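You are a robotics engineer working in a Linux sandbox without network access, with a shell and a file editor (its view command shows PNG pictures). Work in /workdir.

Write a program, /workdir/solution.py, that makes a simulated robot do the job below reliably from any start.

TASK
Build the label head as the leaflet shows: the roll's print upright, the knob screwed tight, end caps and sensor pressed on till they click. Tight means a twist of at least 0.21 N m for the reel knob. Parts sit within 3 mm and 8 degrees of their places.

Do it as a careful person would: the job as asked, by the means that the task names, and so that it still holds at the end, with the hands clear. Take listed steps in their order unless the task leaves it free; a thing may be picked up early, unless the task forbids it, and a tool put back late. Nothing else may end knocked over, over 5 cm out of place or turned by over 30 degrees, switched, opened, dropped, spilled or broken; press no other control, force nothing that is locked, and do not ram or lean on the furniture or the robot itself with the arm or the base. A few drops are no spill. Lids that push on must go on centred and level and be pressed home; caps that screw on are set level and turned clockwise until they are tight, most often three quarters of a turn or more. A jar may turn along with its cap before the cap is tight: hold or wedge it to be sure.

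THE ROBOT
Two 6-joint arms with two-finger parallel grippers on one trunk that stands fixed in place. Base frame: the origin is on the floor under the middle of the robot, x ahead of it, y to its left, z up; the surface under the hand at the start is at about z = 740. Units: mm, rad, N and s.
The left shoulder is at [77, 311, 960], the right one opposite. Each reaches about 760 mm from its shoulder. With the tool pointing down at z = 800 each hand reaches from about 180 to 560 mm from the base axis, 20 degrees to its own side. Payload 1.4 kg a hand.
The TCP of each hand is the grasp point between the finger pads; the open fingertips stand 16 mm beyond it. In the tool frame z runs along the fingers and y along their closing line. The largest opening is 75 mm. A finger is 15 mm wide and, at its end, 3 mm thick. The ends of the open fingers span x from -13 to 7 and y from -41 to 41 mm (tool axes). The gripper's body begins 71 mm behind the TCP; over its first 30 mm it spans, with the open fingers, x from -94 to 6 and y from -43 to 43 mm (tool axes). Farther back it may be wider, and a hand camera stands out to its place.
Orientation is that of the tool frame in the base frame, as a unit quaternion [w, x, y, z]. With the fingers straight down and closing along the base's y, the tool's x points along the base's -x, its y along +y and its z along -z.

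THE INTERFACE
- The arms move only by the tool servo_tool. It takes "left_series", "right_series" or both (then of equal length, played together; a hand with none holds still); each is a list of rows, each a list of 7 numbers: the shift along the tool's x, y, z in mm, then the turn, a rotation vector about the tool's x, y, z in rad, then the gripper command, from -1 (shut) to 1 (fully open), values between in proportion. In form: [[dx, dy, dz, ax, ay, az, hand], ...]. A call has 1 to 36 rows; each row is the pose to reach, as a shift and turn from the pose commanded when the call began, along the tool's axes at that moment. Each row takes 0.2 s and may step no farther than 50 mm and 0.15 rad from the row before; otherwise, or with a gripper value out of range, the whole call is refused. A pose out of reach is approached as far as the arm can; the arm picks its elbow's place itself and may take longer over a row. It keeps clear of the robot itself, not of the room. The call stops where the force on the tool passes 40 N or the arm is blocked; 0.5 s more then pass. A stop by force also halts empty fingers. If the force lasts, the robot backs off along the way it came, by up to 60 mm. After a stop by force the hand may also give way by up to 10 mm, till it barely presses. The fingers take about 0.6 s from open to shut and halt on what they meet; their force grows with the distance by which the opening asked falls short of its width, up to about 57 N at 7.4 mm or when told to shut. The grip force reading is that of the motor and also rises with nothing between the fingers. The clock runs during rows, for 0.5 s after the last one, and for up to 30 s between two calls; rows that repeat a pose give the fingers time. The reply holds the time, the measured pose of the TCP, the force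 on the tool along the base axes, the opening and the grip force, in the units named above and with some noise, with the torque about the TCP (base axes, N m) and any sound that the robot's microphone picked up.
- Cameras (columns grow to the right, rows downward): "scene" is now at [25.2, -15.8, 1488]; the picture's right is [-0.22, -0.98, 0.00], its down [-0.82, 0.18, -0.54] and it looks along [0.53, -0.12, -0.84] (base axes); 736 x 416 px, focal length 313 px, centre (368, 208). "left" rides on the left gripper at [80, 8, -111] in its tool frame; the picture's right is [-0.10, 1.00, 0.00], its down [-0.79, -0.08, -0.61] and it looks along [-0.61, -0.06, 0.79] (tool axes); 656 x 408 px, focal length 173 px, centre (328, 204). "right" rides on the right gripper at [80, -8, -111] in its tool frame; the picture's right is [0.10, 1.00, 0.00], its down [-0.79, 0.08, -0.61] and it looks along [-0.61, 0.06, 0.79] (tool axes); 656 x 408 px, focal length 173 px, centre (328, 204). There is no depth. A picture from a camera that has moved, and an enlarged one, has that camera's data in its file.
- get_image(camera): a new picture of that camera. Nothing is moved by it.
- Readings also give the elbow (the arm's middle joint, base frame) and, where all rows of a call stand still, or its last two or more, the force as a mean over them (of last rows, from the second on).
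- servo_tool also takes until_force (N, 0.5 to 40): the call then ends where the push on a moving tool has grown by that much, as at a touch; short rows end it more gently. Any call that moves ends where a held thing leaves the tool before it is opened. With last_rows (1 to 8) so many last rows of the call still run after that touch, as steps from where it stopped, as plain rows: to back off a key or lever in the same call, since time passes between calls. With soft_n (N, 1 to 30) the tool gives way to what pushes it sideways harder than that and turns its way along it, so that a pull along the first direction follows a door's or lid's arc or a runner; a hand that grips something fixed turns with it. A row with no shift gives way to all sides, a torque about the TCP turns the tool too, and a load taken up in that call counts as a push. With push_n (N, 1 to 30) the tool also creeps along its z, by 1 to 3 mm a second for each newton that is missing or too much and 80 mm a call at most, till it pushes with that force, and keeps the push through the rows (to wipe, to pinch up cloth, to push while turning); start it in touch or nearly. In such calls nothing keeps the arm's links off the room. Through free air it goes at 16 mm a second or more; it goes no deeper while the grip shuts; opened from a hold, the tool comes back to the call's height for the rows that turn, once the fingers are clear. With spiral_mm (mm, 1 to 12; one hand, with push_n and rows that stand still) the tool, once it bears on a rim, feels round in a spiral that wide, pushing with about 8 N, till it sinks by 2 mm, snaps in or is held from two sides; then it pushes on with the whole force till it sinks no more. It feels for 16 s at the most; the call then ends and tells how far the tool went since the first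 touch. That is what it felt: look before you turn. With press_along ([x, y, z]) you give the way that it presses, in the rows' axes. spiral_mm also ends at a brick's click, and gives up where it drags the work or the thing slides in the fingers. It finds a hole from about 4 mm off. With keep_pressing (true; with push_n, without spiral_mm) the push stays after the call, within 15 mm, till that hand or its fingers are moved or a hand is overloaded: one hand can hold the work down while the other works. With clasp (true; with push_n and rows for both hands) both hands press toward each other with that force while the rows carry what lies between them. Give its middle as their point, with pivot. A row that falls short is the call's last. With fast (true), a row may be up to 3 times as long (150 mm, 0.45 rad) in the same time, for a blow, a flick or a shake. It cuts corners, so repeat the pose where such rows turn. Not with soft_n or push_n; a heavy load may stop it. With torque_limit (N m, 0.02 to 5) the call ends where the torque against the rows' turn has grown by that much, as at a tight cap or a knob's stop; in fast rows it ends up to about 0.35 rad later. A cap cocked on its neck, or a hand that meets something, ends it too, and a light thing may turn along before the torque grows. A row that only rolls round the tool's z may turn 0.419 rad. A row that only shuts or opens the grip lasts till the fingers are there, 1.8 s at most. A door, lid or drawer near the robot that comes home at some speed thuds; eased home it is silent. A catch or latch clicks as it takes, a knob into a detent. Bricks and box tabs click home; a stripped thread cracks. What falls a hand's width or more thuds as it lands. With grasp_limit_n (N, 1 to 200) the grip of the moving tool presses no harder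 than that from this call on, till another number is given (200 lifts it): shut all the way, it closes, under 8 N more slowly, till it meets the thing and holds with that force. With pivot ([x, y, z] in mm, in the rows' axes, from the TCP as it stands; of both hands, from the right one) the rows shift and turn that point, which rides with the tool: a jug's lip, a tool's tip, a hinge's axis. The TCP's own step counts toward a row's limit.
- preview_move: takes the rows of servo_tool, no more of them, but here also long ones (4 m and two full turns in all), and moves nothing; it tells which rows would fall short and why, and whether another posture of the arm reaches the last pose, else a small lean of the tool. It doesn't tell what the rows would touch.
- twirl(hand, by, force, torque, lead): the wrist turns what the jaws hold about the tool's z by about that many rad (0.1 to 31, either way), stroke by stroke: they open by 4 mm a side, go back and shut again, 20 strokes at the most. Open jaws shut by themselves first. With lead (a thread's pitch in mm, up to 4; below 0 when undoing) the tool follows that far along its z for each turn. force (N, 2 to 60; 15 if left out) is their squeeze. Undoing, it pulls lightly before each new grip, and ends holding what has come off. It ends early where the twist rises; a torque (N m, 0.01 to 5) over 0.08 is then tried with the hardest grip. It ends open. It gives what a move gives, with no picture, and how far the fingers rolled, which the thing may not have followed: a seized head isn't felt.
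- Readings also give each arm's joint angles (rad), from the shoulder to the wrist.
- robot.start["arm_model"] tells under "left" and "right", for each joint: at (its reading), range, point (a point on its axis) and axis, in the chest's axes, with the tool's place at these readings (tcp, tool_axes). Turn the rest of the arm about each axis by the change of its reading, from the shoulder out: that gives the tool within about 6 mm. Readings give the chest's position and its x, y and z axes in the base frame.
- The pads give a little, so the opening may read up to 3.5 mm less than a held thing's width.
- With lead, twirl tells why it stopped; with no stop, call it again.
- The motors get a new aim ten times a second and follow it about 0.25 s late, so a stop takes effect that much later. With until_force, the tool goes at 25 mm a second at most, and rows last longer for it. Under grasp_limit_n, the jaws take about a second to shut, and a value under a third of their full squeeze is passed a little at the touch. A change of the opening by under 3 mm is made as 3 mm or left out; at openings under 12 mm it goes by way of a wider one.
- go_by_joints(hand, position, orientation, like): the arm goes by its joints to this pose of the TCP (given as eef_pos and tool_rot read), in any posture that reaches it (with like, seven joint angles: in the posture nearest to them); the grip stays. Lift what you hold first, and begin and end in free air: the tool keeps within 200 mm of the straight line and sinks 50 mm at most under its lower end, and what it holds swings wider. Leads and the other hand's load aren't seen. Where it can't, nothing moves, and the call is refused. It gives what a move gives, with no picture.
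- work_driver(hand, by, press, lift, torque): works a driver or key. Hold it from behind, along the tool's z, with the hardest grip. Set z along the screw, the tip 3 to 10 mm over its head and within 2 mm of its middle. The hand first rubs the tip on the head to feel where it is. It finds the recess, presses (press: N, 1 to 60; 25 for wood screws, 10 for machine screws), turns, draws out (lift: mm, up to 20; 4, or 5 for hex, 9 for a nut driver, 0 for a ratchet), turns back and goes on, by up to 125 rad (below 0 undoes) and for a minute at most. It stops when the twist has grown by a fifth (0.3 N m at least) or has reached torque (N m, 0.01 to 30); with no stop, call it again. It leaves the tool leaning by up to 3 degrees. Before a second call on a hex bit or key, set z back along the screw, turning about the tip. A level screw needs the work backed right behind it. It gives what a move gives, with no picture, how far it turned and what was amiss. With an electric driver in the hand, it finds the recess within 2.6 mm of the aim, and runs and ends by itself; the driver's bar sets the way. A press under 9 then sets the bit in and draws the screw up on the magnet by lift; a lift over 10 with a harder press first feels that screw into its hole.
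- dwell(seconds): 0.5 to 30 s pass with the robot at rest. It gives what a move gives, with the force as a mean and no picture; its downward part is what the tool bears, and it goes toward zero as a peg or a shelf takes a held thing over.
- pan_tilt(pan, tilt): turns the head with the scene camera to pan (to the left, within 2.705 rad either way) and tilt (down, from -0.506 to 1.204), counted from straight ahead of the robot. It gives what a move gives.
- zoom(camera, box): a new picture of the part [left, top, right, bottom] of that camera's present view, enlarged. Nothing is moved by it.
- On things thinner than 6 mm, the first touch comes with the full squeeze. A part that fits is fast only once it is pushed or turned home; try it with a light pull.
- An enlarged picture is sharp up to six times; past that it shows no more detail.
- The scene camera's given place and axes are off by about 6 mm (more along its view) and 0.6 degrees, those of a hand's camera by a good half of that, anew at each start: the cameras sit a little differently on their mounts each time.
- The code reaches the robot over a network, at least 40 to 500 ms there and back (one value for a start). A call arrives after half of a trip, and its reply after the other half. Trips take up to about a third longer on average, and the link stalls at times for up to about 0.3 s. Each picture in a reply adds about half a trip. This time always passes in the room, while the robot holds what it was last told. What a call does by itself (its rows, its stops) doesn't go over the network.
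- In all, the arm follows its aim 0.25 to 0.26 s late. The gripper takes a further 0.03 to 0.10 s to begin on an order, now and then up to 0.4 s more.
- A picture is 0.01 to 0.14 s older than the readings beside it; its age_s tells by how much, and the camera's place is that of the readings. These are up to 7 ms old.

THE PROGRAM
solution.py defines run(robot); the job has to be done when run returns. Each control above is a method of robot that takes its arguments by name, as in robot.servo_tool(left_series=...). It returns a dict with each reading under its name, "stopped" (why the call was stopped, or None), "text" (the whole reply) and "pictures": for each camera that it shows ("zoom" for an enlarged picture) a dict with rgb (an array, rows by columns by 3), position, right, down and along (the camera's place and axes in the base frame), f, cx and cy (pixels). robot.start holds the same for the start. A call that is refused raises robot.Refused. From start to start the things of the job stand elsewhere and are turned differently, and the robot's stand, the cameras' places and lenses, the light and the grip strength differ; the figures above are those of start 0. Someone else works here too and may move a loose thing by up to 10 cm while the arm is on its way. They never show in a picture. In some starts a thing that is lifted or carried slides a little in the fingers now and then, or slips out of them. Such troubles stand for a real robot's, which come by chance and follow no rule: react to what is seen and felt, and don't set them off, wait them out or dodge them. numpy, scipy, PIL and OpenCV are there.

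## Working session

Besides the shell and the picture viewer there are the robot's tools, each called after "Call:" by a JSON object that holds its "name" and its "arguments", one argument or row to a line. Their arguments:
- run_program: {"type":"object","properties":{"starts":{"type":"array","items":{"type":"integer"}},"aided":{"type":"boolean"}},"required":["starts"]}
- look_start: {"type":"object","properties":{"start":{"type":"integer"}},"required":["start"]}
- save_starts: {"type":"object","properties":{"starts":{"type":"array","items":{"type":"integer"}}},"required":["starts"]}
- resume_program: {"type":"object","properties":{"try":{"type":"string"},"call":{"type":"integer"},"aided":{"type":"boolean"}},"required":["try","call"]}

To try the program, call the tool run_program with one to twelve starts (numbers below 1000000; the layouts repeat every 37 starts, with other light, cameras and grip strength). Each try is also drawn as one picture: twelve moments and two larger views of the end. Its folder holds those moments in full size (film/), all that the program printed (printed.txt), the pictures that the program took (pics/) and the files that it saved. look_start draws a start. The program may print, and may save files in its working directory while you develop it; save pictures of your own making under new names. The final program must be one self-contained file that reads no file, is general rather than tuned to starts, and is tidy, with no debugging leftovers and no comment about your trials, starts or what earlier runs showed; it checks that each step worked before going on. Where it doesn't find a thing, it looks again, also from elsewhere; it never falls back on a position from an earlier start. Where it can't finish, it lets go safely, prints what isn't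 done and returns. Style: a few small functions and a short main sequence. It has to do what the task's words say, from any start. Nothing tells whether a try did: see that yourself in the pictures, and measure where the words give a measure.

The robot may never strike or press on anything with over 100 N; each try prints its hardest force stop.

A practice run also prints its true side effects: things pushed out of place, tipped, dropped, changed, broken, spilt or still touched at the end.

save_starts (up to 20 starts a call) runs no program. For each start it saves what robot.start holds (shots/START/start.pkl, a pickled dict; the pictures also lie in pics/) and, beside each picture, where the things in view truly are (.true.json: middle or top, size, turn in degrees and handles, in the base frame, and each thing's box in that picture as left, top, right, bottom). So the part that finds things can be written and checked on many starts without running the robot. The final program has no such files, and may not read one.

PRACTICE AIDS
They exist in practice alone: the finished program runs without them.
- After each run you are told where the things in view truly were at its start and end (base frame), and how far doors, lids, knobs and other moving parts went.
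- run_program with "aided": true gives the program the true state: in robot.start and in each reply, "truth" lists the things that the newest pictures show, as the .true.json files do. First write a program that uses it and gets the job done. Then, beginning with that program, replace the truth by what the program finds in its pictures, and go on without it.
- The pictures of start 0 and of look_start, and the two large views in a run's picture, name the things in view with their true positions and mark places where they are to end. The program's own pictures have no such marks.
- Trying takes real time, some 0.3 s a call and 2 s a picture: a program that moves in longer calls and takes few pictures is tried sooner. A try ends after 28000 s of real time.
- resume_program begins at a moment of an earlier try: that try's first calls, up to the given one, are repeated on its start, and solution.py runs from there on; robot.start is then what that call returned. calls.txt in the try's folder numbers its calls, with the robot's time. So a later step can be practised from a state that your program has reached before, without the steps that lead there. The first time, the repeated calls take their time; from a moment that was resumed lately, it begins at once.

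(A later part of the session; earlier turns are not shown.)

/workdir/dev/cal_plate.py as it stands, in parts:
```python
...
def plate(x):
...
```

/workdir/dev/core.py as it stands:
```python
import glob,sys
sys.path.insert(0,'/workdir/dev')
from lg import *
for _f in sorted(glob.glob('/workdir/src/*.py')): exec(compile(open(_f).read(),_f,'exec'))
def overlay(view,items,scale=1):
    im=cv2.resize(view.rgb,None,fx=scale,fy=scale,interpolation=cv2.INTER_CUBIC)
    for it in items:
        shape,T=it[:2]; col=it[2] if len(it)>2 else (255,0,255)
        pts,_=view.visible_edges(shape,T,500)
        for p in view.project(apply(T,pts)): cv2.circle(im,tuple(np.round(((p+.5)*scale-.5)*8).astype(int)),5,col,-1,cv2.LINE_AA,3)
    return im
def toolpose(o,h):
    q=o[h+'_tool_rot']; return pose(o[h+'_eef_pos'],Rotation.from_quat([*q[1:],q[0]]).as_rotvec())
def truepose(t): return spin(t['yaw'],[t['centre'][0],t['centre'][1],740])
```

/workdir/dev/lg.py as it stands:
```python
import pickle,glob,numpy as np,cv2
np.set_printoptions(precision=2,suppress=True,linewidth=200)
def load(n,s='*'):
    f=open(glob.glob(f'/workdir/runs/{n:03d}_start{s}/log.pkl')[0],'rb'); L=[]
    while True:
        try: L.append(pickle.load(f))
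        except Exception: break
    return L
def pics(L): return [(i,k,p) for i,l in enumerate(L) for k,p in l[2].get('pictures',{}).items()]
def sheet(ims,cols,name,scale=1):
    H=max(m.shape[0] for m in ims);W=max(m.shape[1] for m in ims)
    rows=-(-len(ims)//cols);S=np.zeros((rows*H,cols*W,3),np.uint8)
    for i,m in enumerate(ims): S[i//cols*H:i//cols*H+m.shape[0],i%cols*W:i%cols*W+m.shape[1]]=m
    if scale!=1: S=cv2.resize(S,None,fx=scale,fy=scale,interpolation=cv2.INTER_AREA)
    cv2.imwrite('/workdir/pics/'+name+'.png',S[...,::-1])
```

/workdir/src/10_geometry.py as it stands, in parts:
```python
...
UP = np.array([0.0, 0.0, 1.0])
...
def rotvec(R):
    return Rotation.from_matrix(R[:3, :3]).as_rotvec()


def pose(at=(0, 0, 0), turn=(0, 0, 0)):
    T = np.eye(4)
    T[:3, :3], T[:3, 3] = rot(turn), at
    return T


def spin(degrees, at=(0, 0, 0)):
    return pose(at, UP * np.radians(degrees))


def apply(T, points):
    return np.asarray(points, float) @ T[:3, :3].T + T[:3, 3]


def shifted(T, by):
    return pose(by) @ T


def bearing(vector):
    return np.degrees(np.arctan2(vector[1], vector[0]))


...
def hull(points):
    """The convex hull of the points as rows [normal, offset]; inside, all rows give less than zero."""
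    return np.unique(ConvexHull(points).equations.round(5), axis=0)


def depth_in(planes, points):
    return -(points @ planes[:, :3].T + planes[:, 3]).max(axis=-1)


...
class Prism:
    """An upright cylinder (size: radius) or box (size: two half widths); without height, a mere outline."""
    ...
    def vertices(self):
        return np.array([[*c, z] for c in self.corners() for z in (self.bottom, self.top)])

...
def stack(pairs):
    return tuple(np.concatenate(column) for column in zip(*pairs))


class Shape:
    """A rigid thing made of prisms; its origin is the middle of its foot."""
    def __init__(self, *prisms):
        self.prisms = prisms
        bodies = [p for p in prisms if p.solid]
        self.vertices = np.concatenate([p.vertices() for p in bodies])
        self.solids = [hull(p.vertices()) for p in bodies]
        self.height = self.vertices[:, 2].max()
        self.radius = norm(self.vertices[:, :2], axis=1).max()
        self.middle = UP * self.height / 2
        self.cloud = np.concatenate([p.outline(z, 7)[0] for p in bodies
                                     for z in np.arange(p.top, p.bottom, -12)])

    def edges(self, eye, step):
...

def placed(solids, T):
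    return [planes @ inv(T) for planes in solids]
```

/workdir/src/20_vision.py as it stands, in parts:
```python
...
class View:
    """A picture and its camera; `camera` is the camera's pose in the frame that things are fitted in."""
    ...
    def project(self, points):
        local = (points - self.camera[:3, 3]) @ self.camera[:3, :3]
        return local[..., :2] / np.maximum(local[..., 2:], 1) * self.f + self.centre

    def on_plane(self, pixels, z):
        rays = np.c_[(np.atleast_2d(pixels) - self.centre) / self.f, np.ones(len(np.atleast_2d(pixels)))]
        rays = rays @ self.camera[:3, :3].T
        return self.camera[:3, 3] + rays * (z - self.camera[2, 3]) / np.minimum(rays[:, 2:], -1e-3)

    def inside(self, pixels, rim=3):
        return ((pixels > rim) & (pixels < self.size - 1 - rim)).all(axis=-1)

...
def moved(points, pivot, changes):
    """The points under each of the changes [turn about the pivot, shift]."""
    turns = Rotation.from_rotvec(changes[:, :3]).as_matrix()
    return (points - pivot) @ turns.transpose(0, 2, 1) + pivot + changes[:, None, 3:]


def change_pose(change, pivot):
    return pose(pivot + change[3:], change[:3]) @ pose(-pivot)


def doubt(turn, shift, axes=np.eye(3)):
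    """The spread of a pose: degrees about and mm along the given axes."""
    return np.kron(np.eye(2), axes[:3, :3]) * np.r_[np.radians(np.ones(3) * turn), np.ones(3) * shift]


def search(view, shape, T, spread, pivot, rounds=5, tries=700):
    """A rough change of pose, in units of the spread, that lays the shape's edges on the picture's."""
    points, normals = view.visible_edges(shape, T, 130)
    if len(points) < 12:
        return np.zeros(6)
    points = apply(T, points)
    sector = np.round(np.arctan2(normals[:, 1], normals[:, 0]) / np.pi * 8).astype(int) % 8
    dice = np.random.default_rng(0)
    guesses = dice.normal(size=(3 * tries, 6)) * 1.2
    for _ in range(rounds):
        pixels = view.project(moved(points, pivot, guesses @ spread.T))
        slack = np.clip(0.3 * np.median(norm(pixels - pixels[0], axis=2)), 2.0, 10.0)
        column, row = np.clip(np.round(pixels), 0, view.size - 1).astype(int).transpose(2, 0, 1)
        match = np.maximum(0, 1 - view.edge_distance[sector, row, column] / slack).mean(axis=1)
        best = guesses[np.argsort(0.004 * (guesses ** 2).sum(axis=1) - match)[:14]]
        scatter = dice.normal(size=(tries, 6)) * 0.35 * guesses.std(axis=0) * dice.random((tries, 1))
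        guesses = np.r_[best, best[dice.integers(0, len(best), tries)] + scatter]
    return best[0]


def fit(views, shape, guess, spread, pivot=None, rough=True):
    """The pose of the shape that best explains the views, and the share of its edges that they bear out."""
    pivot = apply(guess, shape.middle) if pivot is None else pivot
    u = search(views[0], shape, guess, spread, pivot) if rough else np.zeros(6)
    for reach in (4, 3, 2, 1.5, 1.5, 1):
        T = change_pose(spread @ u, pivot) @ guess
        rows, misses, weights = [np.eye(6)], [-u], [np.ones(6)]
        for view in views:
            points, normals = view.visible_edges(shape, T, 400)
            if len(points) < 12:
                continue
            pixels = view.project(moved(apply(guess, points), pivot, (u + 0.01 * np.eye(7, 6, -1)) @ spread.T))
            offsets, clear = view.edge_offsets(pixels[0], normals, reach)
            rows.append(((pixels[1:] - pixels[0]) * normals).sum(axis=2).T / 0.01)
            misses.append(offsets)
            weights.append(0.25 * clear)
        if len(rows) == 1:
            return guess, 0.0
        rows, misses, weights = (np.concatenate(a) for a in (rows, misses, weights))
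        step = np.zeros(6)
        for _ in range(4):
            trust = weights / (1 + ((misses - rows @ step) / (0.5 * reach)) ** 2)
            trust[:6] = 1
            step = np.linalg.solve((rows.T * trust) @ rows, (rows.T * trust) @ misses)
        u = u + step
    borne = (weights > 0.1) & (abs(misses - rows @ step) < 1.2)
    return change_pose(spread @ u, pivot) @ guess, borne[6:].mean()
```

View /workdir/pics/a.png

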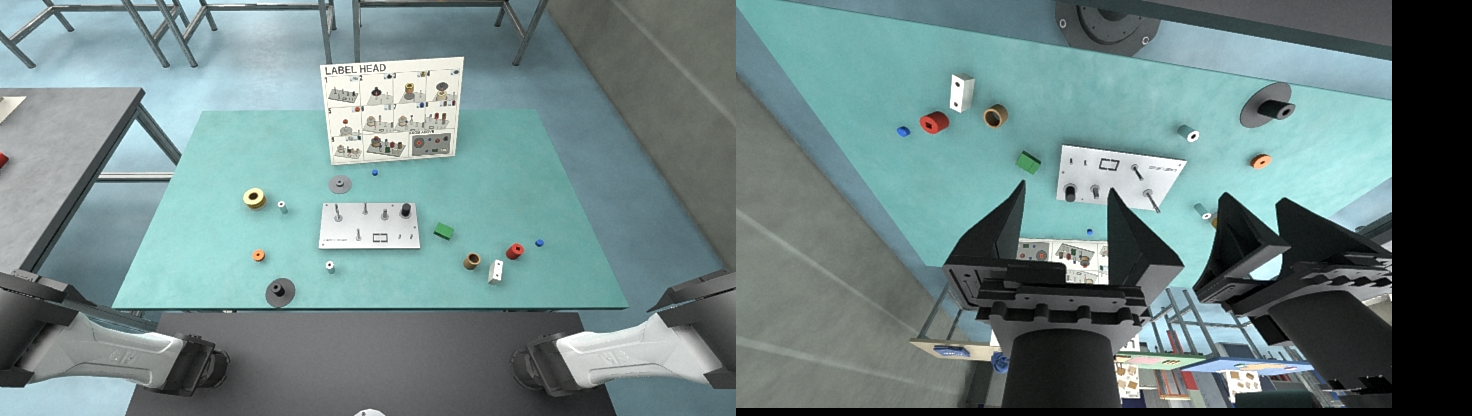

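```bash
cd /workdir; cat > src/00_head.py <<'EOF'
"""Builds the label head as its leaflet shows. Lengths are in mm, angles in degrees unless they are joints."""
from dataclasses import dataclass
from functools import cached_property, lru_cache

import cv2
import numpy as np
from numpy.linalg import inv, norm
from scipy.optimize import least_squares
from scipy.spatial import ConvexHull
from scipy.spatial.transform import Rotation

cv2.setNumThreads(1)


class Trouble(Exception):
    """A step did not work out."""


EOF
python3 - <<'EOF'
s=open('src/10_geometry.py').read()
s=s.replace('''        self.cloud = np.concatenate([p.outline(z, 7)[0] for p in bodies
                                     for z in np.arange(p.top, p.bottom, -12)])
''','''        self.cloud = np.concatenate([p.outline(z, 8)[0] for p in bodies for z in np.arange(p.top, p.bottom, -15)])
''')
s=s.replace('''def placed(solids, T):''','''def grid(*ranges):
    return np.stack(np.meshgrid(*ranges, indexing="ij"), axis=-1).reshape(-1, len(ranges)).astype(float)


def placed(solids, T):''')
open('src/10_geometry.py','w').write(s)
s=open('src/20_vision.py').read()
s=s.replace('''"""A rough change of pose, in units of the spread, that lays the shape's edges on the picture's."""''','''"""A rough change of pose, in units of the spread, that lays the shape's edges on the picture's, and how well."""''')
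s=s.replace("        return np.zeros(6)\n    points = apply","        return np.zeros(6), 0.0\n    points = apply")
s=s.replace("    return best[0]\n","    return best[0], match.max()\n")
s=s.replace("search(views[0], shape, guess, spread, pivot) if rough","search(views[0], shape, guess, spread, pivot)[0] if rough")
s=s.replace('''    for _ in range(rounds):
        pixels = view.project(moved(points, pivot, guesses @ spread.T))
        slack = np.clip(0.3 * np.median(norm(pixels - pixels[0], axis=2)), 2.0, 10.0)
''','''    for left in range(rounds, 0, -1):
        pixels = view.project(moved(points, pivot, guesses @ spread.T))
        slack = np.clip(0.3 * np.median(norm(pixels[:40] - pixels[0], axis=2)), 2.5, 2.5 * left)
''')
s=s.replace("rounds=5, tries=700","rounds=5, tries=400")
open('src/20_vision.py','w').write(s)
EOF
cat > src/15_parts.py <<'EOF'
# ---------------------------------------------------------------- the kit

TABLE = 740.0
DECK, COLLAR = 14.3, 17.4  # heights of the plate's face and of its collars over the table
SPINDLE, BACK_PIN, FRONT_PIN = (-90, 20), (-12, 40), (-30, -45)
SHAFT, POST, SOCKET, DOWELS = (45, 25), (106, 36), (30, -45), (100, -45)

PLATE = Shape(
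    Prism((139, 74), 4, DECK),
    Prism(12, DECK, COLLAR, SPINDLE), Prism(4, COLLAR, 89.5, SPINDLE),
    Prism(8, DECK, COLLAR, BACK_PIN), Prism(4, COLLAR, 66.8, BACK_PIN),
    Prism(8, DECK, COLLAR, FRONT_PIN), Prism(4, COLLAR, 66.8, FRONT_PIN),
    Prism(12, DECK, COLLAR, SHAFT), Prism((5, 5), COLLAR, 51.7, SHAFT),
    Prism(18, DECK, COLLAR, POST), Prism(12.4, COLLAR, 51.5, POST),
    Prism(3, DECK, 35.8, (84, -45)), Prism(3, DECK, 35.8, (116, -45)),
    Prism((20.2, 12.2), DECK, 21.4, SOCKET), Prism((17.5, 9.5), 21.4, at=SOCKET))
PLATE_FACE = grid(np.arange(-130, 131, 20), np.arange(-60, 61, 20), [DECK])

# Colours are ranges of log(red / green), log(blue / green) and log(green), each counted from the table's own.
BARE = (-0.12, 0.15), (-0.07, 0.07), (-0.9, 0.4)
PALE = (0.17, 0.5), (-0.12, 0.12), (-0.55, 1.0)
WHITE = (0.17, 0.5), (-0.12, 0.12), (-0.05, 1.0)
GREY = (0.18, 0.5), (-0.08, 0.12), (-0.7, 0.2)
BLACK = (0.08, 0.5), (-0.08, 0.12), (-2.2, -0.25)
YELLOW = (0.25, 0.62), (-1.2, -0.16), (-0.4, 1.0)
BROWN = (0.25, 0.68), (-0.55, -0.14), (-1.6, 0.25)
ORANGE = (0.62, 1.1), (-0.8, -0.16), (-0.7, 0.4)
RED = (0.75, 1.7), (-0.22, 0.1), (-1.9, -0.3)
BLUE = (-0.6, 0.2), (0.28, 1.0), (-1.4, 0.1)
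GREEN = (-0.7, 0.05), (-0.8, -0.22), (-1.3, 0.3)


@dataclass(eq=False)
class Part:
    name: str
    shape: Shape
    colour: tuple
    seat: tuple  # its foot on the plate
    entry: float  # the height of its foot where it meets what takes it
    hold: float  # the pads' height on it
    floor: float = 0  # the fingers stay above this height on it
    period: int = 0  # the turn after which it fits again; 0 if it is round
    squeeze: float = 40  # N
    push: float = 0  # N to click it home
    at: np.ndarray = None  # its pose, if known
    spot: np.ndarray = None  # where it shows in the scene camera
    done: bool = False

    def width(self, spin_degrees):
        size = next(p for p in self.shape.prisms if p.top > self.hold).size
        return 2 * (size if np.isscalar(size) else size[round(spin_degrees / 90 + 1) % 2])


def kit():
    """The parts in the leaflet's order."""
    roller = Shape(Prism(10, 0.5, 41.3), Prism(4.55, 41.7))
    cap = Shape(Prism(9, 0, 12), Prism(7, 12, 14))
    return [
        Part("reel hub", Shape(Prism(37.5, 0, 3), Prism(12.4, 3, 43), Prism(11.4, 44), Prism(4.5, 43.3)),
             BLACK, (*SPINDLE, COLLAR), 91, 24, floor=3),
        Part("label roll", Shape(Prism(28.9, 0, 40), Prism(13, 40), Prism(15.7, 40)),
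             YELLOW, (*SPINDLE, COLLAR + 3), COLLAR + 44, 20),
        Part("reel disc", Shape(Prism(37.5, 0, 3), Prism(12.6, 3, 14.6), Prism(4.5, 14.6)),
             GREY, (*SPINDLE, COLLAR + 44), 91, 10.5, floor=3),
        Part("reel knob", Shape(Prism(10, 0, 5), Prism(15.5, 5, 16.3), Prism(4.3, 16.3)),
             ORANGE, (*SPINDLE, COLLAR + 59), 91, 9),
        Part("back guide roller", roller, WHITE, (*BACK_PIN, COLLAR), 68, 18),
        Part("front guide roller", roller, WHITE, (*FRONT_PIN, COLLAR), 68, 18),
        Part("back end cap", cap, BLUE, (*BACK_PIN, COLLAR + 42), 68, 8, push=25),
        Part("front end cap", cap, BLUE, (*FRONT_PIN, COLLAR + 42), 68, 8, push=25),
        Part("card core", Shape(Prism(16.5, 0, 41.6), Prism(13, 41.6)),
             BROWN, (*POST, COLLAR), 53, 20, squeeze=10),
        Part("drive roller", Shape(Prism(16, 0.8, 41), Prism((5.5, 5.5), 41.8)),
             RED, (*SHAFT, COLLAR), 53, 18, period=90),
        Part("peel block", Shape(Prism((25.9, 8.9), 0, 41.7), Prism(3.6, 41.7, at=(16, 0)), Prism(3.6, 41.7, at=(-16, 0))),
             WHITE, (*DOWELS, DECK), 37, 18, period=180),
        Part("gap sensor", Shape(Prism((16.8, 8.8), 0, 16), Prism((16.8, 8.8), 16, 47.2)),
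             GREEN, (*SOCKET, DECK), 21.5, 22, period=180, push=25)]


EOF
cat > src/30_arm.py <<'EOF'
# ---------------------------------------------------------------- the arms

DOWN = pose(turn=(0, np.pi, 0))
LINKS = [(0, 0, 0), (20, 0, 0), (0, 0, 264), (245, 0, 60), (0, 0, -74), (0, 0, 0)]
HINGES = np.eye(3)[[2, 1, 1, 1, 0, 2]]
FLANGE = pose((-44, 0, -166.3)) @ DOWN
UPPER_ARM, FOREARM, STRAIGHT = 264.0, np.hypot(245, 60), -np.arctan2(245, 60)
LOWEST = np.array([-2.5, -1.53, STRAIGHT, -3.1, -1.53, -2.05])
HIGHEST = np.array([2.5, 2.05, 1.48, -0.035, 1.53, 2.05])
OPEN = 75.0


def forward(base, joints):
    T = pose(base)
    for link, hinge, angle in zip(LINKS, HINGES, joints):
        T = T @ pose(link, hinge * angle)
    return T @ FLANGE


def inverse(base, tools):
    """The joint angles for any number of tool poses; the elbow's is under its limit where they are too far."""
    wrist = tools @ inv(FLANGE)
    x, y, z = np.moveaxis(wrist[..., :3, 3] - base, -1, 0)
    yaw = np.arctan2(y, x)
    ahead = np.cos(yaw)[..., None] * wrist[..., 0, :3] + np.sin(yaw)[..., None] * wrist[..., 1, :3]
    aside = np.cos(yaw)[..., None] * wrist[..., 1, :3] - np.sin(yaw)[..., None] * wrist[..., 0, :3]
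    pitch = np.arctan2(ahead[..., 2], wrist[..., 2, 2])
    out, up = np.hypot(x, y) + 74 * np.sin(pitch) - 20, z + 74 * np.cos(pitch)
    cosine = (out ** 2 + up ** 2 - UPPER_ARM ** 2 - FOREARM ** 2) / (2 * UPPER_ARM * FOREARM)
    bend = np.arccos(np.clip(cosine, -1, 1)) - np.maximum(cosine - 1, 0)
    shoulder = np.arctan2(out, up) - np.arctan2(FOREARM * np.sin(bend), UPPER_ARM + FOREARM * np.cos(bend))
    return np.stack([yaw, shoulder, bend + STRAIGHT, pitch - shoulder - bend - STRAIGHT,
                     -np.arcsin(np.clip(aside[..., 2], -1, 1)), np.arctan2(aside[..., 0], aside[..., 1])], axis=-1)


@lru_cache(None)
def hand_pieces(gap):
    """The corners of the convex pieces of a hand, in its tool frame: the two blades first."""
    def slab(side, *rows):
        return np.array([(x, side * (gap / 2 + y), z) for z, back, front, thick in rows
                         for x in (back, front) for y in (0, thick)])
    blades = [slab(side, (16, -5, 7, 3), (-18, -38, 7, 10)) for side in (1, -1)]
    roots = [slab(side, (-18, -38, 7, 10), (-42, -94, 7, 24), (-68, -94, 7, 27)) for side in (1, -1)]
    return blades + roots + [grid((-94, 7), (-46, 46), (-101, -60)), grid((-80, -10), (-34, 34), (-215, -101)),
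                             grid((-10, 80), (-14, 14), (-134, -116)), grid((68, 106), (-24, 24), (-140, -102))]


@lru_cache(None)
def hand_solids(gap):
    return [hull(piece) for piece in hand_pieces(gap)]


class Arm:
    """One arm. Poses going in and out are true ones: the errors of its readings are calibrated away."""

    def __init__(self, robot, name):
        self.robot, self.name, self.side = robot, name, 1 if name == "left" else -1
        self.base = np.array([60.0, 300.0 * self.side, 960.0])
        self.errors = np.zeros(15)  # six joints' zeros, the shift of the base, the camera's turn and shift
        self.opening, self.load, self.grip = OPEN, None, None
        self.note(robot.start)
        self.mount = inv(self.reading) @ View(robot.start["pictures"][name]).camera

    def note(self, reply):
        w, *xyz = reply[self.name + "_tool_rot"]
        self.reading = pose(reply[self.name + "_eef_pos"], Rotation.from_quat([*xyz, w]).as_rotvec())
        self.gap, self.force = reply[self.name + "_finger_gap"], np.array(reply[self.name + "_contact_force"])
        return reply

    def true_tool(self, reading, errors):
        joints = inverse(self.base, reading)
        return forward(self.base + errors[6:9], joints + errors[:6]) @ inv(forward(self.base, joints)) @ reading

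    def true_camera(self, reading, errors):
        return self.true_tool(reading, errors) @ self.mount @ pose(errors[12:], errors[9:12])

    @property
    def tool(self):
        return self.true_tool(self.reading, self.errors)

    def joints(self, tools):
        return inverse(self.base + self.errors[6:9], tools)

    def slack(self, tools):
        """How far each joint stays from its limits, in rad."""
        joints = self.joints(tools) - self.errors[:6]
        return np.minimum(joints - LOWEST, HIGHEST - joints)

    def as_read(self, tool):
        reading = tool
        for _ in range(3):
            reading = reading @ inv(self.true_tool(reading, self.errors)) @ tool
        return reading

    def play(self, steps, **options):
        """Runs poses given from the commanded one; raises Trouble if the load is lost on the way."""
        rows = [[*T[:3, 3].tolist(), *rotvec(T).tolist(), self.opening / OPEN * 2 - 1] for T in steps]
        return self.note(self.robot.servo_tool(**{self.name + "_series": rows}, **options))

    def follow(self, path, rest=0, **options):
        origin = self.reading
        steps = [inv(origin) @ self.as_read(T) for T in path]
        steps += steps[-1:] * rest
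        done = np.eye(4)
        for first in range(0, len(steps), 36):
            reply = self.play([inv(done) @ T for T in steps[first:first + 36]], **options)
            if reply["stopped"]:
                break
            done = steps[first:first + 36][-1]
        return reply

    def move(self, goal, step=20.0, rest=0, **options):
        """Goes straight to a pose."""
        start = self.tool
        shift, turn = goal[:3, 3] - start[:3, 3], rotvec(inv(start) @ goal)
        count = int(max(norm(shift) / step, norm(turn) / 0.1)) + 1
        path = [shifted(start, s * shift) @ pose(turn=s * turn) for s in np.arange(1, count + 1) / count]
        return self.follow(path, rest, **options)

    def set_opening(self, opening, **options):
        self.opening = min(opening, OPEN)
        return self.play([np.eye(4)] * 3, **options)

    def look(self, around=None, radius=None):
        """A picture of the hand's camera; enlarged if a place is given."""
        view = take(self.robot, self.name, self.lens, around, radius) if around is not None else \
            View(self.robot.get_image(camera=self.name)["pictures"][self.name])
        self.reading = view.camera @ inv(self.mount)
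        view.camera = self.true_camera(self.reading, self.errors)
        view.blinds = placed(hand_solids(round(self.gap))[:6], self.tool)
        return view

    @property
    def lens(self):
        view = View(self.robot.start["pictures"][self.name])
        view.camera = self.true_camera(self.reading, self.errors)
        return view


def take(robot, camera, whole, around, radius):
    """An enlarged picture of a place that the view `whole` shows."""
    depth = max(apply(inv(whole.camera), around)[2], 40)
    half = np.clip(radius * whole.f / depth, whole.size[1] / 12, whole.size[1] / 2) * whole.size / whole.size[1]
    middle = np.clip(whole.project(around), half, whole.size - half)
    box = np.round(np.r_[middle - half, middle + half]).astype(int).tolist()
    return View(robot.zoom(camera=camera, box=box)["pictures"]["zoom"])


EOF
cat > src/35_finding.py <<'EOF'
# ---------------------------------------------------------------- finding things on the table

ON_TABLE = doubt((0.01, 0.01, 8), (5, 5, 0.3))
MAP_STEP, MAP_CORNER, MAP_SIZE = 4.0, np.array([100.0, -800.0]), (200, 400)
MAP = grid(*[MAP_CORNER[k] + MAP_STEP * np.arange(MAP_SIZE[k]) for k in (0, 1)], [TABLE])


def table_colour(view):
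    pixels = view.project(grid(np.arange(250, 700, 10), np.arange(-450, 450, 10), [TABLE]))
    column, row = np.round(pixels[view.inside(pixels)]).astype(int).T
    samples = np.log(view.rgb[row, column] + 8.0)
    return np.median(samples[samples[:, 1] - samples[:, 0] > 0.15], axis=0)


def colour_mask(view, table, colour):
    red, green, blue = np.moveaxis(np.log(cv2.GaussianBlur(view.rgb, (0, 0), 0.6) + 8.0) - table, -1, 0)
    return np.uint8(np.logical_and.reduce([(low < value) & (value < high) for value, (low, high)
                                           in zip((red - green, blue - green, green), colour)]))


def from_above(view, mask, height=0.0):
    pixels = view.project(MAP + UP * height).reshape(*MAP_SIZE, 2).astype(np.float32)
    return cv2.remap(mask, pixels, None, cv2.INTER_NEAREST)


def silhouette(view, points, margin=0):
    mask = np.zeros(view.rgb.shape[:2], np.uint8)
    cv2.fillConvexPoly(mask, cv2.convexHull(np.round(view.project(points)).astype(np.int32)), 1)
    return cv2.dilate(mask, np.ones((2 * margin + 1,) * 2, np.uint8))


def blobs(view, mask, least, most):
    """The middles of the mask's patches that cover between so many square mm, the largest first."""
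    _, _, stats, middles = cv2.connectedComponentsWithStats(mask)
    depth = apply(inv(view.camera), view.on_plane(middles, TABLE + 20))[:, 2]
    area = stats[:, cv2.CC_STAT_AREA] * (depth / view.f) ** 2
    return [middles[k] for k in np.argsort(-area) if k and least < area[k] < most]


def rough_plate(view, table):
    """The pose, up to a half turn, of the pale patch that has the plate's outline."""
    pale = from_above(view, colour_mask(view, table, PALE), DECK).astype(np.float32)
    offsets = grid(*[np.arange(-46, 47) * MAP_STEP] * 2, [0])
    best = []
    for yaw in range(0, 180, 4):
        beyond = (abs(apply(spin(-yaw), offsets)[:, :2]) - (139, 74)).max(axis=1).reshape(93, 93)
        within, rim = beyond < 0, (beyond > 3) & (beyond < 20)
        score = cv2.filter2D(pale, -1, np.float32(within / within.sum() - rim / rim.sum()))
        best.append((score.max(), yaw, score.argmax()))
    _, yaw, cell = max(best)
    return spin(yaw, MAP[cell])


def find_leaflet(view, table, plate):
    """The leaflet's patch in the picture, and points on its face."""
    paper = colour_mask(view, table, WHITE) & (1 - silhouette(view, apply(plate, PLATE.vertices), 1))
    paper = cv2.morphologyEx(cv2.morphologyEx(paper, cv2.MORPH_OPEN, np.ones((2, 2))), cv2.MORPH_CLOSE, np.ones((3, 3)))
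    paper &= silhouette(view, grid((450, 1000), (-600, 600), (TABLE, TABLE + 280)))
    outline = max(cv2.findContours(paper, cv2.RETR_EXTERNAL, cv2.CHAIN_APPROX_NONE)[0], key=cv2.contourArea)
    patch = cv2.morphologyEx(cv2.drawContours(0 * paper, [outline], 0, 1, -1), cv2.MORPH_OPEN, np.ones((15, 15)))
    columns = np.flatnonzero(patch.any(axis=0))[::3]
    foot = view.on_plane(np.c_[columns, len(patch) - patch[::-1, columns].argmax(axis=0)], TABLE)
    return cv2.dilate(patch, np.ones((3, 3))), np.concatenate([foot + (0.25 * z, 0, z) for z in range(0, 280, 20)])


def upright(part):
    return [spin(yaw) for yaw in range(0, max(part.period, 1), 15)]


def lying(part, turns=24):
    """The ways in which the part lies on its side, its middle over the origin."""
    roll = spin(90) if part.period == 180 else np.eye(4)
    return [spin(yaw, UP * part.width(0) / 2) @ pose(turn=(0, np.pi / 2, 0)) @ pose(-part.shape.middle) @ roll
            for yaw in np.arange(turns) * 360 / turns]


def stands(at):
    return at[2, 2] > 0.9


def identify(view, part, mask, middle):
    """The pose of the part that best explains a patch of its colour, and how well it does."""
    trials = []
    for rest in upright(part) + (lying(part) if part.floor == 0 else []):
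        top = apply(rest, part.shape.vertices)[:, 2].max()
        height = top if part.colour is WHITE else max(part.floor, 0.7 * top * (part.floor == 0))
        guess = shifted(rest, view.on_plane(middle, TABLE + height)[0] - UP * height)
        change, match = search(view, part.shape, guess, ON_TABLE, apply(guess, part.shape.middle), 3, 60)
        trials.append((match + 0.1 * stands(rest), change_pose(ON_TABLE @ change, apply(guess, part.shape.middle)) @ guess))
    results = []
    for _, guess in sorted(trials, key=lambda trial: -trial[0])[:4]:
        at, borne = fit([view], part.shape, guess, ON_TABLE / 2)
        filled = mask[silhouette(view, apply(at, part.shape.vertices)) > 0].mean()
        results.append((borne * min(1.0, filled / 0.12), at))
    return max(results, key=lambda result: result[0] + 0.03 * stands(result[1]))


EOF
cat > src/40_bench.py <<'EOF'
# ---------------------------------------------------------------- what is known of the bench

SHELF = np.r_[grid((100, 130, 160), np.arange(-415, 416, 20), (860, 893)),
              grid((70, 115), (-345, -320, -300, -280, -255, 255, 280, 300, 320, 345), (920, 950, 980, 1010))]


class Bench:
    def __init__(self, robot):
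        self.robot, self.parts = robot, kit()
        self.arms = [Arm(robot, "left"), Arm(robot, "right")]
        self.plate, self.leaflet, self.free = None, np.zeros((0, 3)), None
        self.scene_error = np.eye(4)

    def obstacles(self, without=None):
        clouds = [SHELF, self.leaflet]
        if self.plate is not None:
            clouds.append(apply(self.plate, np.r_[PLATE.cloud, PLATE_FACE]))
        clouds += [apply(p.at, p.shape.cloud) for p in self.parts if p.at is not None and p is not without]
        return np.concatenate(clouds)

    def mounted_solids(self):
        return [s for p in self.parts if p.done for s in placed(p.shape.solids, p.at)]

    def scene(self, whole=None, around=None, radius=None):
        view = take(self.robot, "scene", whole, around, radius) if whole else \
            View(self.robot.get_image(camera="scene")["pictures"]["scene"])
        view.camera = view.camera @ self.scene_error
        return view

    def find_plate(self):
        """Finds the plate, and levels the scene camera by it."""
        for pan in (0.0, 0.15, -0.15):
            self.robot.pan_tilt(pan=pan, tilt=1.0)
            whole = self.scene()
            rough = rough_plate(whole, table_colour(whole))
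            view = self.scene(whole, rough[:3, 3] + 30 * UP, 150)
            seen, borne = max((fit([view], PLATE, rough @ spin(half), doubt((0.6, 0.6, 2), 6)) for half in (0, 180)),
                              key=lambda result: result[1])
            seen, borne = fit([view], PLATE, seen, doubt(1, 10), rough=False)
            if borne > 0.7:
                self.plate = spin(bearing(seen[:, 0]), (*seen[:2, 3], TABLE))
                self.scene_error = inv(view.camera) @ self.plate @ inv(seen) @ view.camera
                whole.camera = whole.camera @ self.scene_error
                self.leaflet_patch, self.leaflet = find_leaflet(whole, table_colour(whole), self.plate)
                return
        raise Trouble("the plate is not to be seen")

    def survey(self):
        """Looks over the table and finds anew each loose part that is not where it was."""
        whole = self.scene()
        table = table_colour(whole)
        bare = from_above(whole, colour_mask(whole, table, BARE))
        self.free = cv2.distanceTransform(cv2.medianBlur(bare, 3), cv2.DIST_L2, 3) * MAP_STEP
        open_view = (1 - self.leaflet_patch) & (1 - silhouette(whole, apply(self.plate, PLATE.vertices[:8]), 1))
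        open_view &= silhouette(whole, MAP[self.free.ravel() > 30], 14)
        loose = [p for p in self.parts if not p.done]
        spots = {p: blobs(whole, colour_mask(whole, table, p.colour) & open_view,
                          0.2 * p.width(0) ** 2, 6 * p.shape.radius * max(p.shape.radius, p.shape.height)) for p in loose}
        for part in loose:
            if part.spot is None or not any(norm(spot - part.spot) < 1.5 for spot in spots[part]):
                part.at = part.spot = None
        close_ups = {}
        for part in sorted(loose, key=lambda p: -p.shape.radius):
            if part.at is None:
                self.seek(part, whole, table, spots[part], close_ups)

    def seek(self, part, whole, table, spots, close_ups):
        best = 0.55
        for spot in spots[:6]:
            column, row = np.round(spot).astype(int)
            if any(silhouette(whole, apply(p.at, p.shape.vertices))[row, column]
                   for p in self.parts if p.at is not None and p is not part):
                continue
            place = whole.on_plane(spot, TABLE + 20)[0]
            key = next((key for key in close_ups if norm(spot - key) < 5), tuple(spot))
            view = close_ups[key] = close_ups.get(key) or self.scene(whole, place, 75)
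            mask = colour_mask(view, table, part.colour)
            borne, at = identify(view, part, mask, view.project(place))
            print("  seek", part.name, place.round(), round(borne, 2), at[:3, 3].round(), round(at[2, 2], 1))
            if borne > best:
                best, part.at, part.spot = borne, at, spot
            if borne > 0.8:
                return


EOF
cat > src/50_planning.py <<'EOF'
# ---------------------------------------------------------------- choosing grips and paths

SPINS, TILTS = np.arange(0, 360, 15), np.arange(-180, 180, 6)
PAD = np.array([1.0, 0.0, 11.0])  # the point between the pads that is set on a part's axis
RISE = 50.0


def tilted(degrees):
    return pose(turn=(0, -np.radians(degrees), 0)) @ DOWN @ pose(-PAD)


def over_floor(tool, gap):
    """How far the hand could sink onto a floor at z = 0; all but its blades keep some distance."""
    return min(apply(tool, piece)[:, 2].min() - (0.3 if k < 2 else 6) for k, piece in enumerate(hand_pieces(gap)))


def clearance(tool, gap, cloud, load=()):
    local = apply(inv(tool), cloud[norm(cloud - apply(tool, (0, 0, -90)), axis=1) < 190])
    return min(-depth_in(planes, local).max() for planes in [*hand_solids(gap), *load]) if len(local) else 100.0


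@lru_cache(None)
def grips(part):
    """The tool's poses in the part's frame, by spin and tilt, and which of them take hold of it."""
    poses, usable = np.zeros((len(SPINS), len(TILTS), 4, 4)), np.ones((len(SPINS), len(TILTS)), bool)
    for j, tilt in enumerate(TILTS):
        height = part.shape.height / 2
        if abs(tilt) < 60:
            height = max(part.hold, part.floor + 1.2 - over_floor(tilted(tilt), 30))
        usable[:, j] = height < part.shape.height - 2
        poses[:, j] = [spin(turn, UP * height) @ tilted(tilt) for turn in SPINS]
    if part.period == 180:
        usable[SPINS % 90 != 0] = False
    return poses, usable


def opening_for(part, spin_degrees):
    return round(min(OPEN, part.width(spin_degrees) + 16))


def grip_costs(arm, part, at, cloud, rise):
    """How awkward each grip is with the part at a pose from which it is lifted by `rise`; infinite if impossible."""
    poses, usable = grips(part)
    tools = at @ poses
    usable = usable & (abs(tools[..., 2, 1]) < 0.12) & (tools[..., 2, 2] < -0.55)
    slack = np.minimum(arm.slack(tools), arm.slack(shifted(tools, UP * rise)))
    usable &= (slack > (0.1, 0.1, 0.16, 0.04, 0.1, 0.08)).all(axis=-1)
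    lean = np.degrees(np.arccos(np.clip(-tools[..., 2, 2], -1, 1)))
    costs = (lean / 16) ** 2 + ((np.maximum(0, (0.3, 0.3, 0.6, 0.2, 0.4, 0.6) - slack) / 0.25) ** 2).sum(axis=-1)
    near = cloud[norm(cloud[:, :2] - at[:2, 3], axis=1) < 240]
    for i, j in np.argwhere(usable):
        gap = opening_for(part, SPINS[i])
        room = clearance(tools[i, j], gap, near) if over_floor(tools[i, j], gap) > TABLE - 1.5 else 0
        if room > 4:
            room = min(room, clearance(shifted(tools[i, j], UP * rise), gap, near))
        costs[i, j] += (max(0, 18 - room) / 5) ** 2 if room > 4 else np.inf
    return np.where(usable, costs, np.inf)


def seat_pose(plate, part):
    return plate @ pose(part.seat)


def approach_height(part):
    """How far over its seat a part has to be to pass over its pin."""
    return (92 if part.seat[:2] == SPINDLE else part.entry) - part.seat[2] + 8


def folded(part, costs):
    """The costs by arm, spin and tilt, with the cheapest of the spins that the part's symmetry makes alike."""
    alike = max(1, part.period // 15)
    return costs.reshape(2, -1, alike, len(TILTS)).min(axis=1)


def free_places(bench, part):
    """Bare places on the table near the middle and near where each arm works best."""
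    room = bench.free.ravel()
    cloud = bench.obstacles(part)[::5]
    places = []
    for best in ((300, 0), (400, 0), (430, 230), (430, -230), (400, 400), (400, -400)):
        score = norm(MAP[:, :2] - best, axis=1) - 3 * np.minimum(room, 90)
        for cell in np.argsort(np.where(room > part.shape.radius + 25, score, np.inf))[:400:20]:
            if norm(cloud - MAP[cell], axis=1).min() > part.shape.radius + 35:
                places.append(MAP[cell])
                break
    return places


def plan(bench, part):
    """The next carry toward the part's seat: the arm, the grip, the pose to bring it to, and whether that is the seat."""
    cloud = bench.obstacles(part)
    seat = seat_pose(bench.plate, part)
    around_seat = cloud[norm(cloud[:, :2] - seat[:2, 3], axis=1) > 40]
    at_seat = np.array([grip_costs(arm, part, seat, around_seat, approach_height(part)) for arm in bench.arms])
    at_seat = np.where((TILTS >= -12)[None, None], 2 * at_seat, np.inf) + seat_extra(bench, part, seat)
    places = [part.at, seat]
    costs = [np.array([grip_costs(arm, part, part.at, cloud, RISE) for arm in bench.arms]), at_seat]
    regrip = 12.0
    if (folded(part, costs[0]) + folded(part, at_seat)).min() > regrip:
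        rests = upright(part)[::2] + ([] if stands(part.at) else lying(part, 12))
        places += [shifted(rest, place) for place in free_places(bench, part) for rest in rests]
        costs += [np.array([grip_costs(arm, part, at, cloud, RISE) for arm in bench.arms]) for at in places[2:]]
    table = np.array([folded(part, c).ravel() for c in costs])
    carry = np.array([(table + row).min(axis=1) for row in table]) + regrip
    to_seat = carry[:, 1].copy()
    to_seat[1] = 0
    for _ in range(3):
        to_seat = np.minimum(to_seat, (carry + to_seat).min(axis=1))
    then = 1 + np.argmin((carry[0] + to_seat)[1:])
    if not np.isfinite(carry[0, then] + to_seat[then]):
        raise Trouble("no way to bring it to its place")
    side, first, tilt = np.unravel_index(np.argmin(table[0] + table[then]), (2, max(1, part.period // 15), len(TILTS)))
    alike = np.arange(first, len(SPINS), max(1, part.period // 15))
    take_at, put_at = (alike[np.argmin(costs[k][side, alike, tilt])] for k in (0, then))
    print("  plan", part.name, bench.arms[side].name, "tilt", TILTS[tilt], "cost", round(carry[0, then] - regrip, 1), round(to_seat[then], 1), "to", places[then][:3, 3].round())
    return bench.arms[side], grips(part)[0][take_at, tilt], places[then] @ spin(SPINS[put_at] - SPINS[take_at]), then == 1


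def seat_extra(bench, part, seat):
    return 0.0


def lowest_point(arm, tool):
    points = np.concatenate(hand_pieces(round(arm.gap)))
    if arm.load:
        points = np.r_[points, apply(inv(arm.grip), arm.load.shape.vertices)]
    return apply(tool, points)[:, 2].min()


def raised(arm, tool, level):
    """Poses like the tool's with all of the hand over a level; where need be leaning out or nearer the shoulder."""
    out = (tool[:3, 3] - arm.base) * (1, 1, 0)
    out /= norm(out)
    for shift, lean in sorted(grid((0, -25, -50, -90, 30, 70), (0, 6, 12, 20, 30)), key=lambda a: abs(a[0]) + 2.5 * a[1]):
        T = change_pose(np.r_[np.cross(out, UP) * np.radians(lean), out * shift], tool[:3, 3]) @ tool
        T = shifted(T, UP * max(level - lowest_point(arm, T), 0))
        if (arm.slack(T) > (0, 0, 0.1, 0.02, 0, 0)).all():
            yield T


def sweep(arm, stops):
    """Tool poses, a row apart, that pass the stops by way of the joints and start and end gently."""
    joints = arm.joints(np.array(stops))
    dense = np.concatenate([np.linspace(a, b, 24, endpoint=False) for a, b in zip(joints, joints[1:])] + [joints[-1:]])
    tools = [forward(arm.base + arm.errors[6:9], q) for q in dense]
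    time = np.cumsum([0] + [max(norm(b[:3, 3] - a[:3, 3]) / 36, norm(rotvec(inv(a) @ b)) / 0.11, 1e-6)
                            for a, b in zip(tools, tools[1:])])
    pace = np.minimum(1, 0.4 * np.minimum(*[np.arange(1, int(time[-1]) + 4)[::way] for way in (1, -1)]))
    moments = np.cumsum(pace) / pace.sum() * time[-1]
    rows = np.array([np.interp(moments, time, column) for column in dense.T]).T
    return [forward(arm.base + arm.errors[6:9], q) for q in rows]


def travel(bench, arm, goal, rest=0):
    """Brings the hand to a pose by the lowest path that clears all that is known."""
    cloud, gap = bench.obstacles(arm.load), round(arm.gap if arm.load else max(arm.gap, arm.opening))
    load = placed(arm.load.shape.solids, inv(arm.grip)) if arm.load else ()
    ends = [arm.tool, goal]
    room = [min(20, clearance(T, gap, cloud, load)) - 2 for T in ends]

    def tightness(T):
        need = min(18, *[r + 0.25 * norm(T[:3, 3] - end[:3, 3]) for r, end in zip(room, ends)])
        return need - clearance(T, gap, cloud, load)

    options = []
    for level in (800, 825, 855, 885, 930):
        vias = [next((T for T in raised(arm, end, level) if tightness(T) < 0), end) for end in ends]
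        path = sweep(arm, [ends[0], *vias, goal])
        options.append((max(tightness(T) for T in path), level, path))
        if options[-1][0] < 0:
            break
    worst, level, path = min(options, key=lambda option: option[:2])
    if worst > 10:
        raise Trouble("no clear path")
    reply = arm.follow(path, rest)
    if reply["stopped"] or norm(arm.tool[:3, 3] - goal[:3, 3]) > 20:
        print(reply["stopped"], reply["text"][-400:])
        raise Trouble(f"the {arm.name} hand did not get there")


def park(bench, arm):
    goal = spin(75 * arm.side, (120, 520 * arm.side, 950)) @ DOWN
    if norm(arm.tool[:3, 3] - goal[:3, 3]) > 40:
        travel(bench, arm, goal)


EOF
cat > src/55_calibration.py <<'EOF'
# ---------------------------------------------------------------- calibrating an arm against the plate

ERROR_SPREAD = np.r_[np.radians([1.2, 1.2, 1.5, 3, 3, 3.5]), 8, 8, 2, np.radians([0.4] * 3), [3.5] * 3]
# heading from the line between shoulder and plate, lean, and how far short of the plate and to its left the hand stays
CALIBRATION_POSES = [(0, 12, 120, 0), (-65, 0, 60, -30), (-50, 35, 130, 0), (0, 35, 90, 0), (0, 0, 20, 0),
                     (50, 35, 130, 0), (75, 0, 60, 30)]


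def calibrate(bench, arm):
    """Looks at the plate from several sides and fits the errors of the arm's readings to what the camera shows."""
    sightings = []

    def misfit(scaled):
        errors = scaled * ERROR_SPREAD
        offsets = [seen @ inv(arm.true_camera(reading, errors)) @ bench.plate for reading, seen in sightings]
        offsets = [inv(bench.plate) @ T for T in offsets]
        return np.concatenate([scaled] + [np.r_[rotvec(T) / 0.003, T[:3, 3] / 0.8] for T in offsets])

    line_up = bearing(bench.plate[:3, 3] - arm.base)
    for turn, lean, short, left in CALIBRATION_POSES:
        tool = spin(line_up + turn, bench.plate[:3, 3]) @ pose((-short, left, 0)) @ tilted(lean)
        level = 860 if sightings else 890
        options = (T for pull in range(0, 300, 30) for T in raised(arm, shifted(tool, apply(spin(line_up), (-pull, 0, 0))), level))
        goal = next((T for T in options if clearance(T, round(OPEN), bench.obstacles()) > 25), None)
        if goal is None:
            continue
        travel(bench, arm, goal, rest=1)
        view = arm.look()
        spread = doubt(3.0, 6) if not sightings else doubt(2.0, 5)
        seen, borne = fit([view], PLATE, bench.plate, spread, view.camera[:3, 3])
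        seen, borne = fit([view], PLATE, seen, spread, view.camera[:3, 3], rough=False)
        print("  cal", arm.name, goal[:3, 3].round(), round(borne, 2), (seen[:3, 3] - bench.plate[:3, 3]).round(1))
        if borne > 0.65:
            sightings.append((arm.reading, bench.plate @ inv(seen) @ view.camera))
            arm.errors = least_squares(misfit, arm.errors / ERROR_SPREAD, loss="soft_l1", f_scale=2).x * ERROR_SPREAD
    print("  errors", np.degrees(arm.errors[:6]).round(1), arm.errors[6:9].round(1), np.degrees(arm.errors[9:12]).round(1), arm.errors[12:].round(1), misfit(arm.errors / ERROR_SPREAD)[15:].std().round(2))
    if len(sightings) < 3:
        raise Trouble(f"the {arm.name} hand's camera does not find the plate")
    park(bench, arm)


EOF
cat > dev/main_survey.py <<'EOF'
def run(robot):
    import time
    bench = Bench(robot)
    for arm in bench.arms:
        park(bench, arm)
    bench.find_plate()
    print(bench.plate[:3,3], bearing(bench.plate[:,0]), time.process_time())
    bench.survey()
    print(time.process_time())
    for arm in bench.arms:
        calibrate(bench, arm)
    for part in bench.parts:
        if part.at is None: print('MISSING', part.name); continue
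        try: plan(bench, part)
        except Trouble as e: print('NOPLAN', part.name, e)
    print(time.process_time())
    import pickle; pickle.dump(dict(plate=bench.plate, errors=[a.errors for a in bench.arms], at=[p.at for p in bench.parts], leaflet=bench.leaflet, free=bench.free), open('state.pkl','wb'))
    print(' '*1500)
EOF
cat > dev/replay.py <<'EOF'
class Fake:
    """Ideal robot for a dry run of the motion code; serves pictures from a list."""
    class Refused(Exception): pass
    def __init__(s,start,pictures): s.start=start; s.o=dict(start); s.pics=list(pictures); s.t=0
    def servo_tool(s,**kw):
        for h in ('left','right'):
            rows=kw.get(h+'_series')
            if rows:
                a=np.array([[0]*7]+rows); d=np.diff(a,axis=0); assert len(rows)<=36 and norm(d[:,:3],axis=1).max()<=50 and norm(d[:,3:6],axis=1).max()<=.15,(d.round(2))
                T=toolpose(s.o,h)@pose(rows[-1][:3],rows[-1][3:6]); q=Rotation.from_matrix(T[:3,:3]).as_quat(); s.o[h+'_eef_pos']=T[:3,3]; s.o[h+'_tool_rot']=[q[3],*q[:3]]; s.t+=.2*len(rows)+.5
        return s.o
    def pan_tilt(s,**kw): return s.o
    def get_image(s,camera): return {'pictures':{camera:s.pics.pop(0)}}
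    def zoom(s,camera,box): return {'pictures':{'zoom':s.pics.pop(0)}}
EOF
cd dev; cat > t1.py <<'EOF'
from core import *
exec(open('replay.py').read())
import time
for s in range(20):
    r=Fake(pickle.load(open(f'../shots/{s}/start.pkl','rb')),[]); b=Bench(r)
    for a in b.arms: park(b,a)
    print(s,round(r.t,1),end='; ')
a=b.arms[0]; print(abs(forward(a.base,inverse(a.base,a.reading))-a.reading).max())
L=load(6,8); P=pics(L); b=Bench(Fake(L[0][2],[P[3][2],P[4][2]])); b.find_plate(); print(b.plate[:3,3],bearing(b.plate[:,0]),b.leaflet[:60:8])
EOF
time python3 t1.py
```

```text
0 7.4; 1 6.6; 2 6.6; 3 6.6; 4 7.8; 5 7.8; 6 7.0; 7 7.0; 8 6.6; 9 7.8; 10 7.4; 11 6.8; 12 6.6; 13 6.6; 14 6.6; 15 7.4; 16 7.8; 17 8.0; 18 7.8; 19 6.6; 1.1368683772161603e-13
[372.39 -78.35 740.  ] 88.32143910895974 [[800.27 695.14 740.  ]
 [689.91 582.42 740.  ]
 [844.33 552.2  740.  ]
 [889.3  483.41 740.  ]
 [890.56 402.22 740.  ]
 [932.56 327.29 740.  ]
 [944.36 245.29 740.  ]
 [609.7  135.16 740.  ]]
real	0m2.215s
user	0m1.990s
sys	0m0.280s
```

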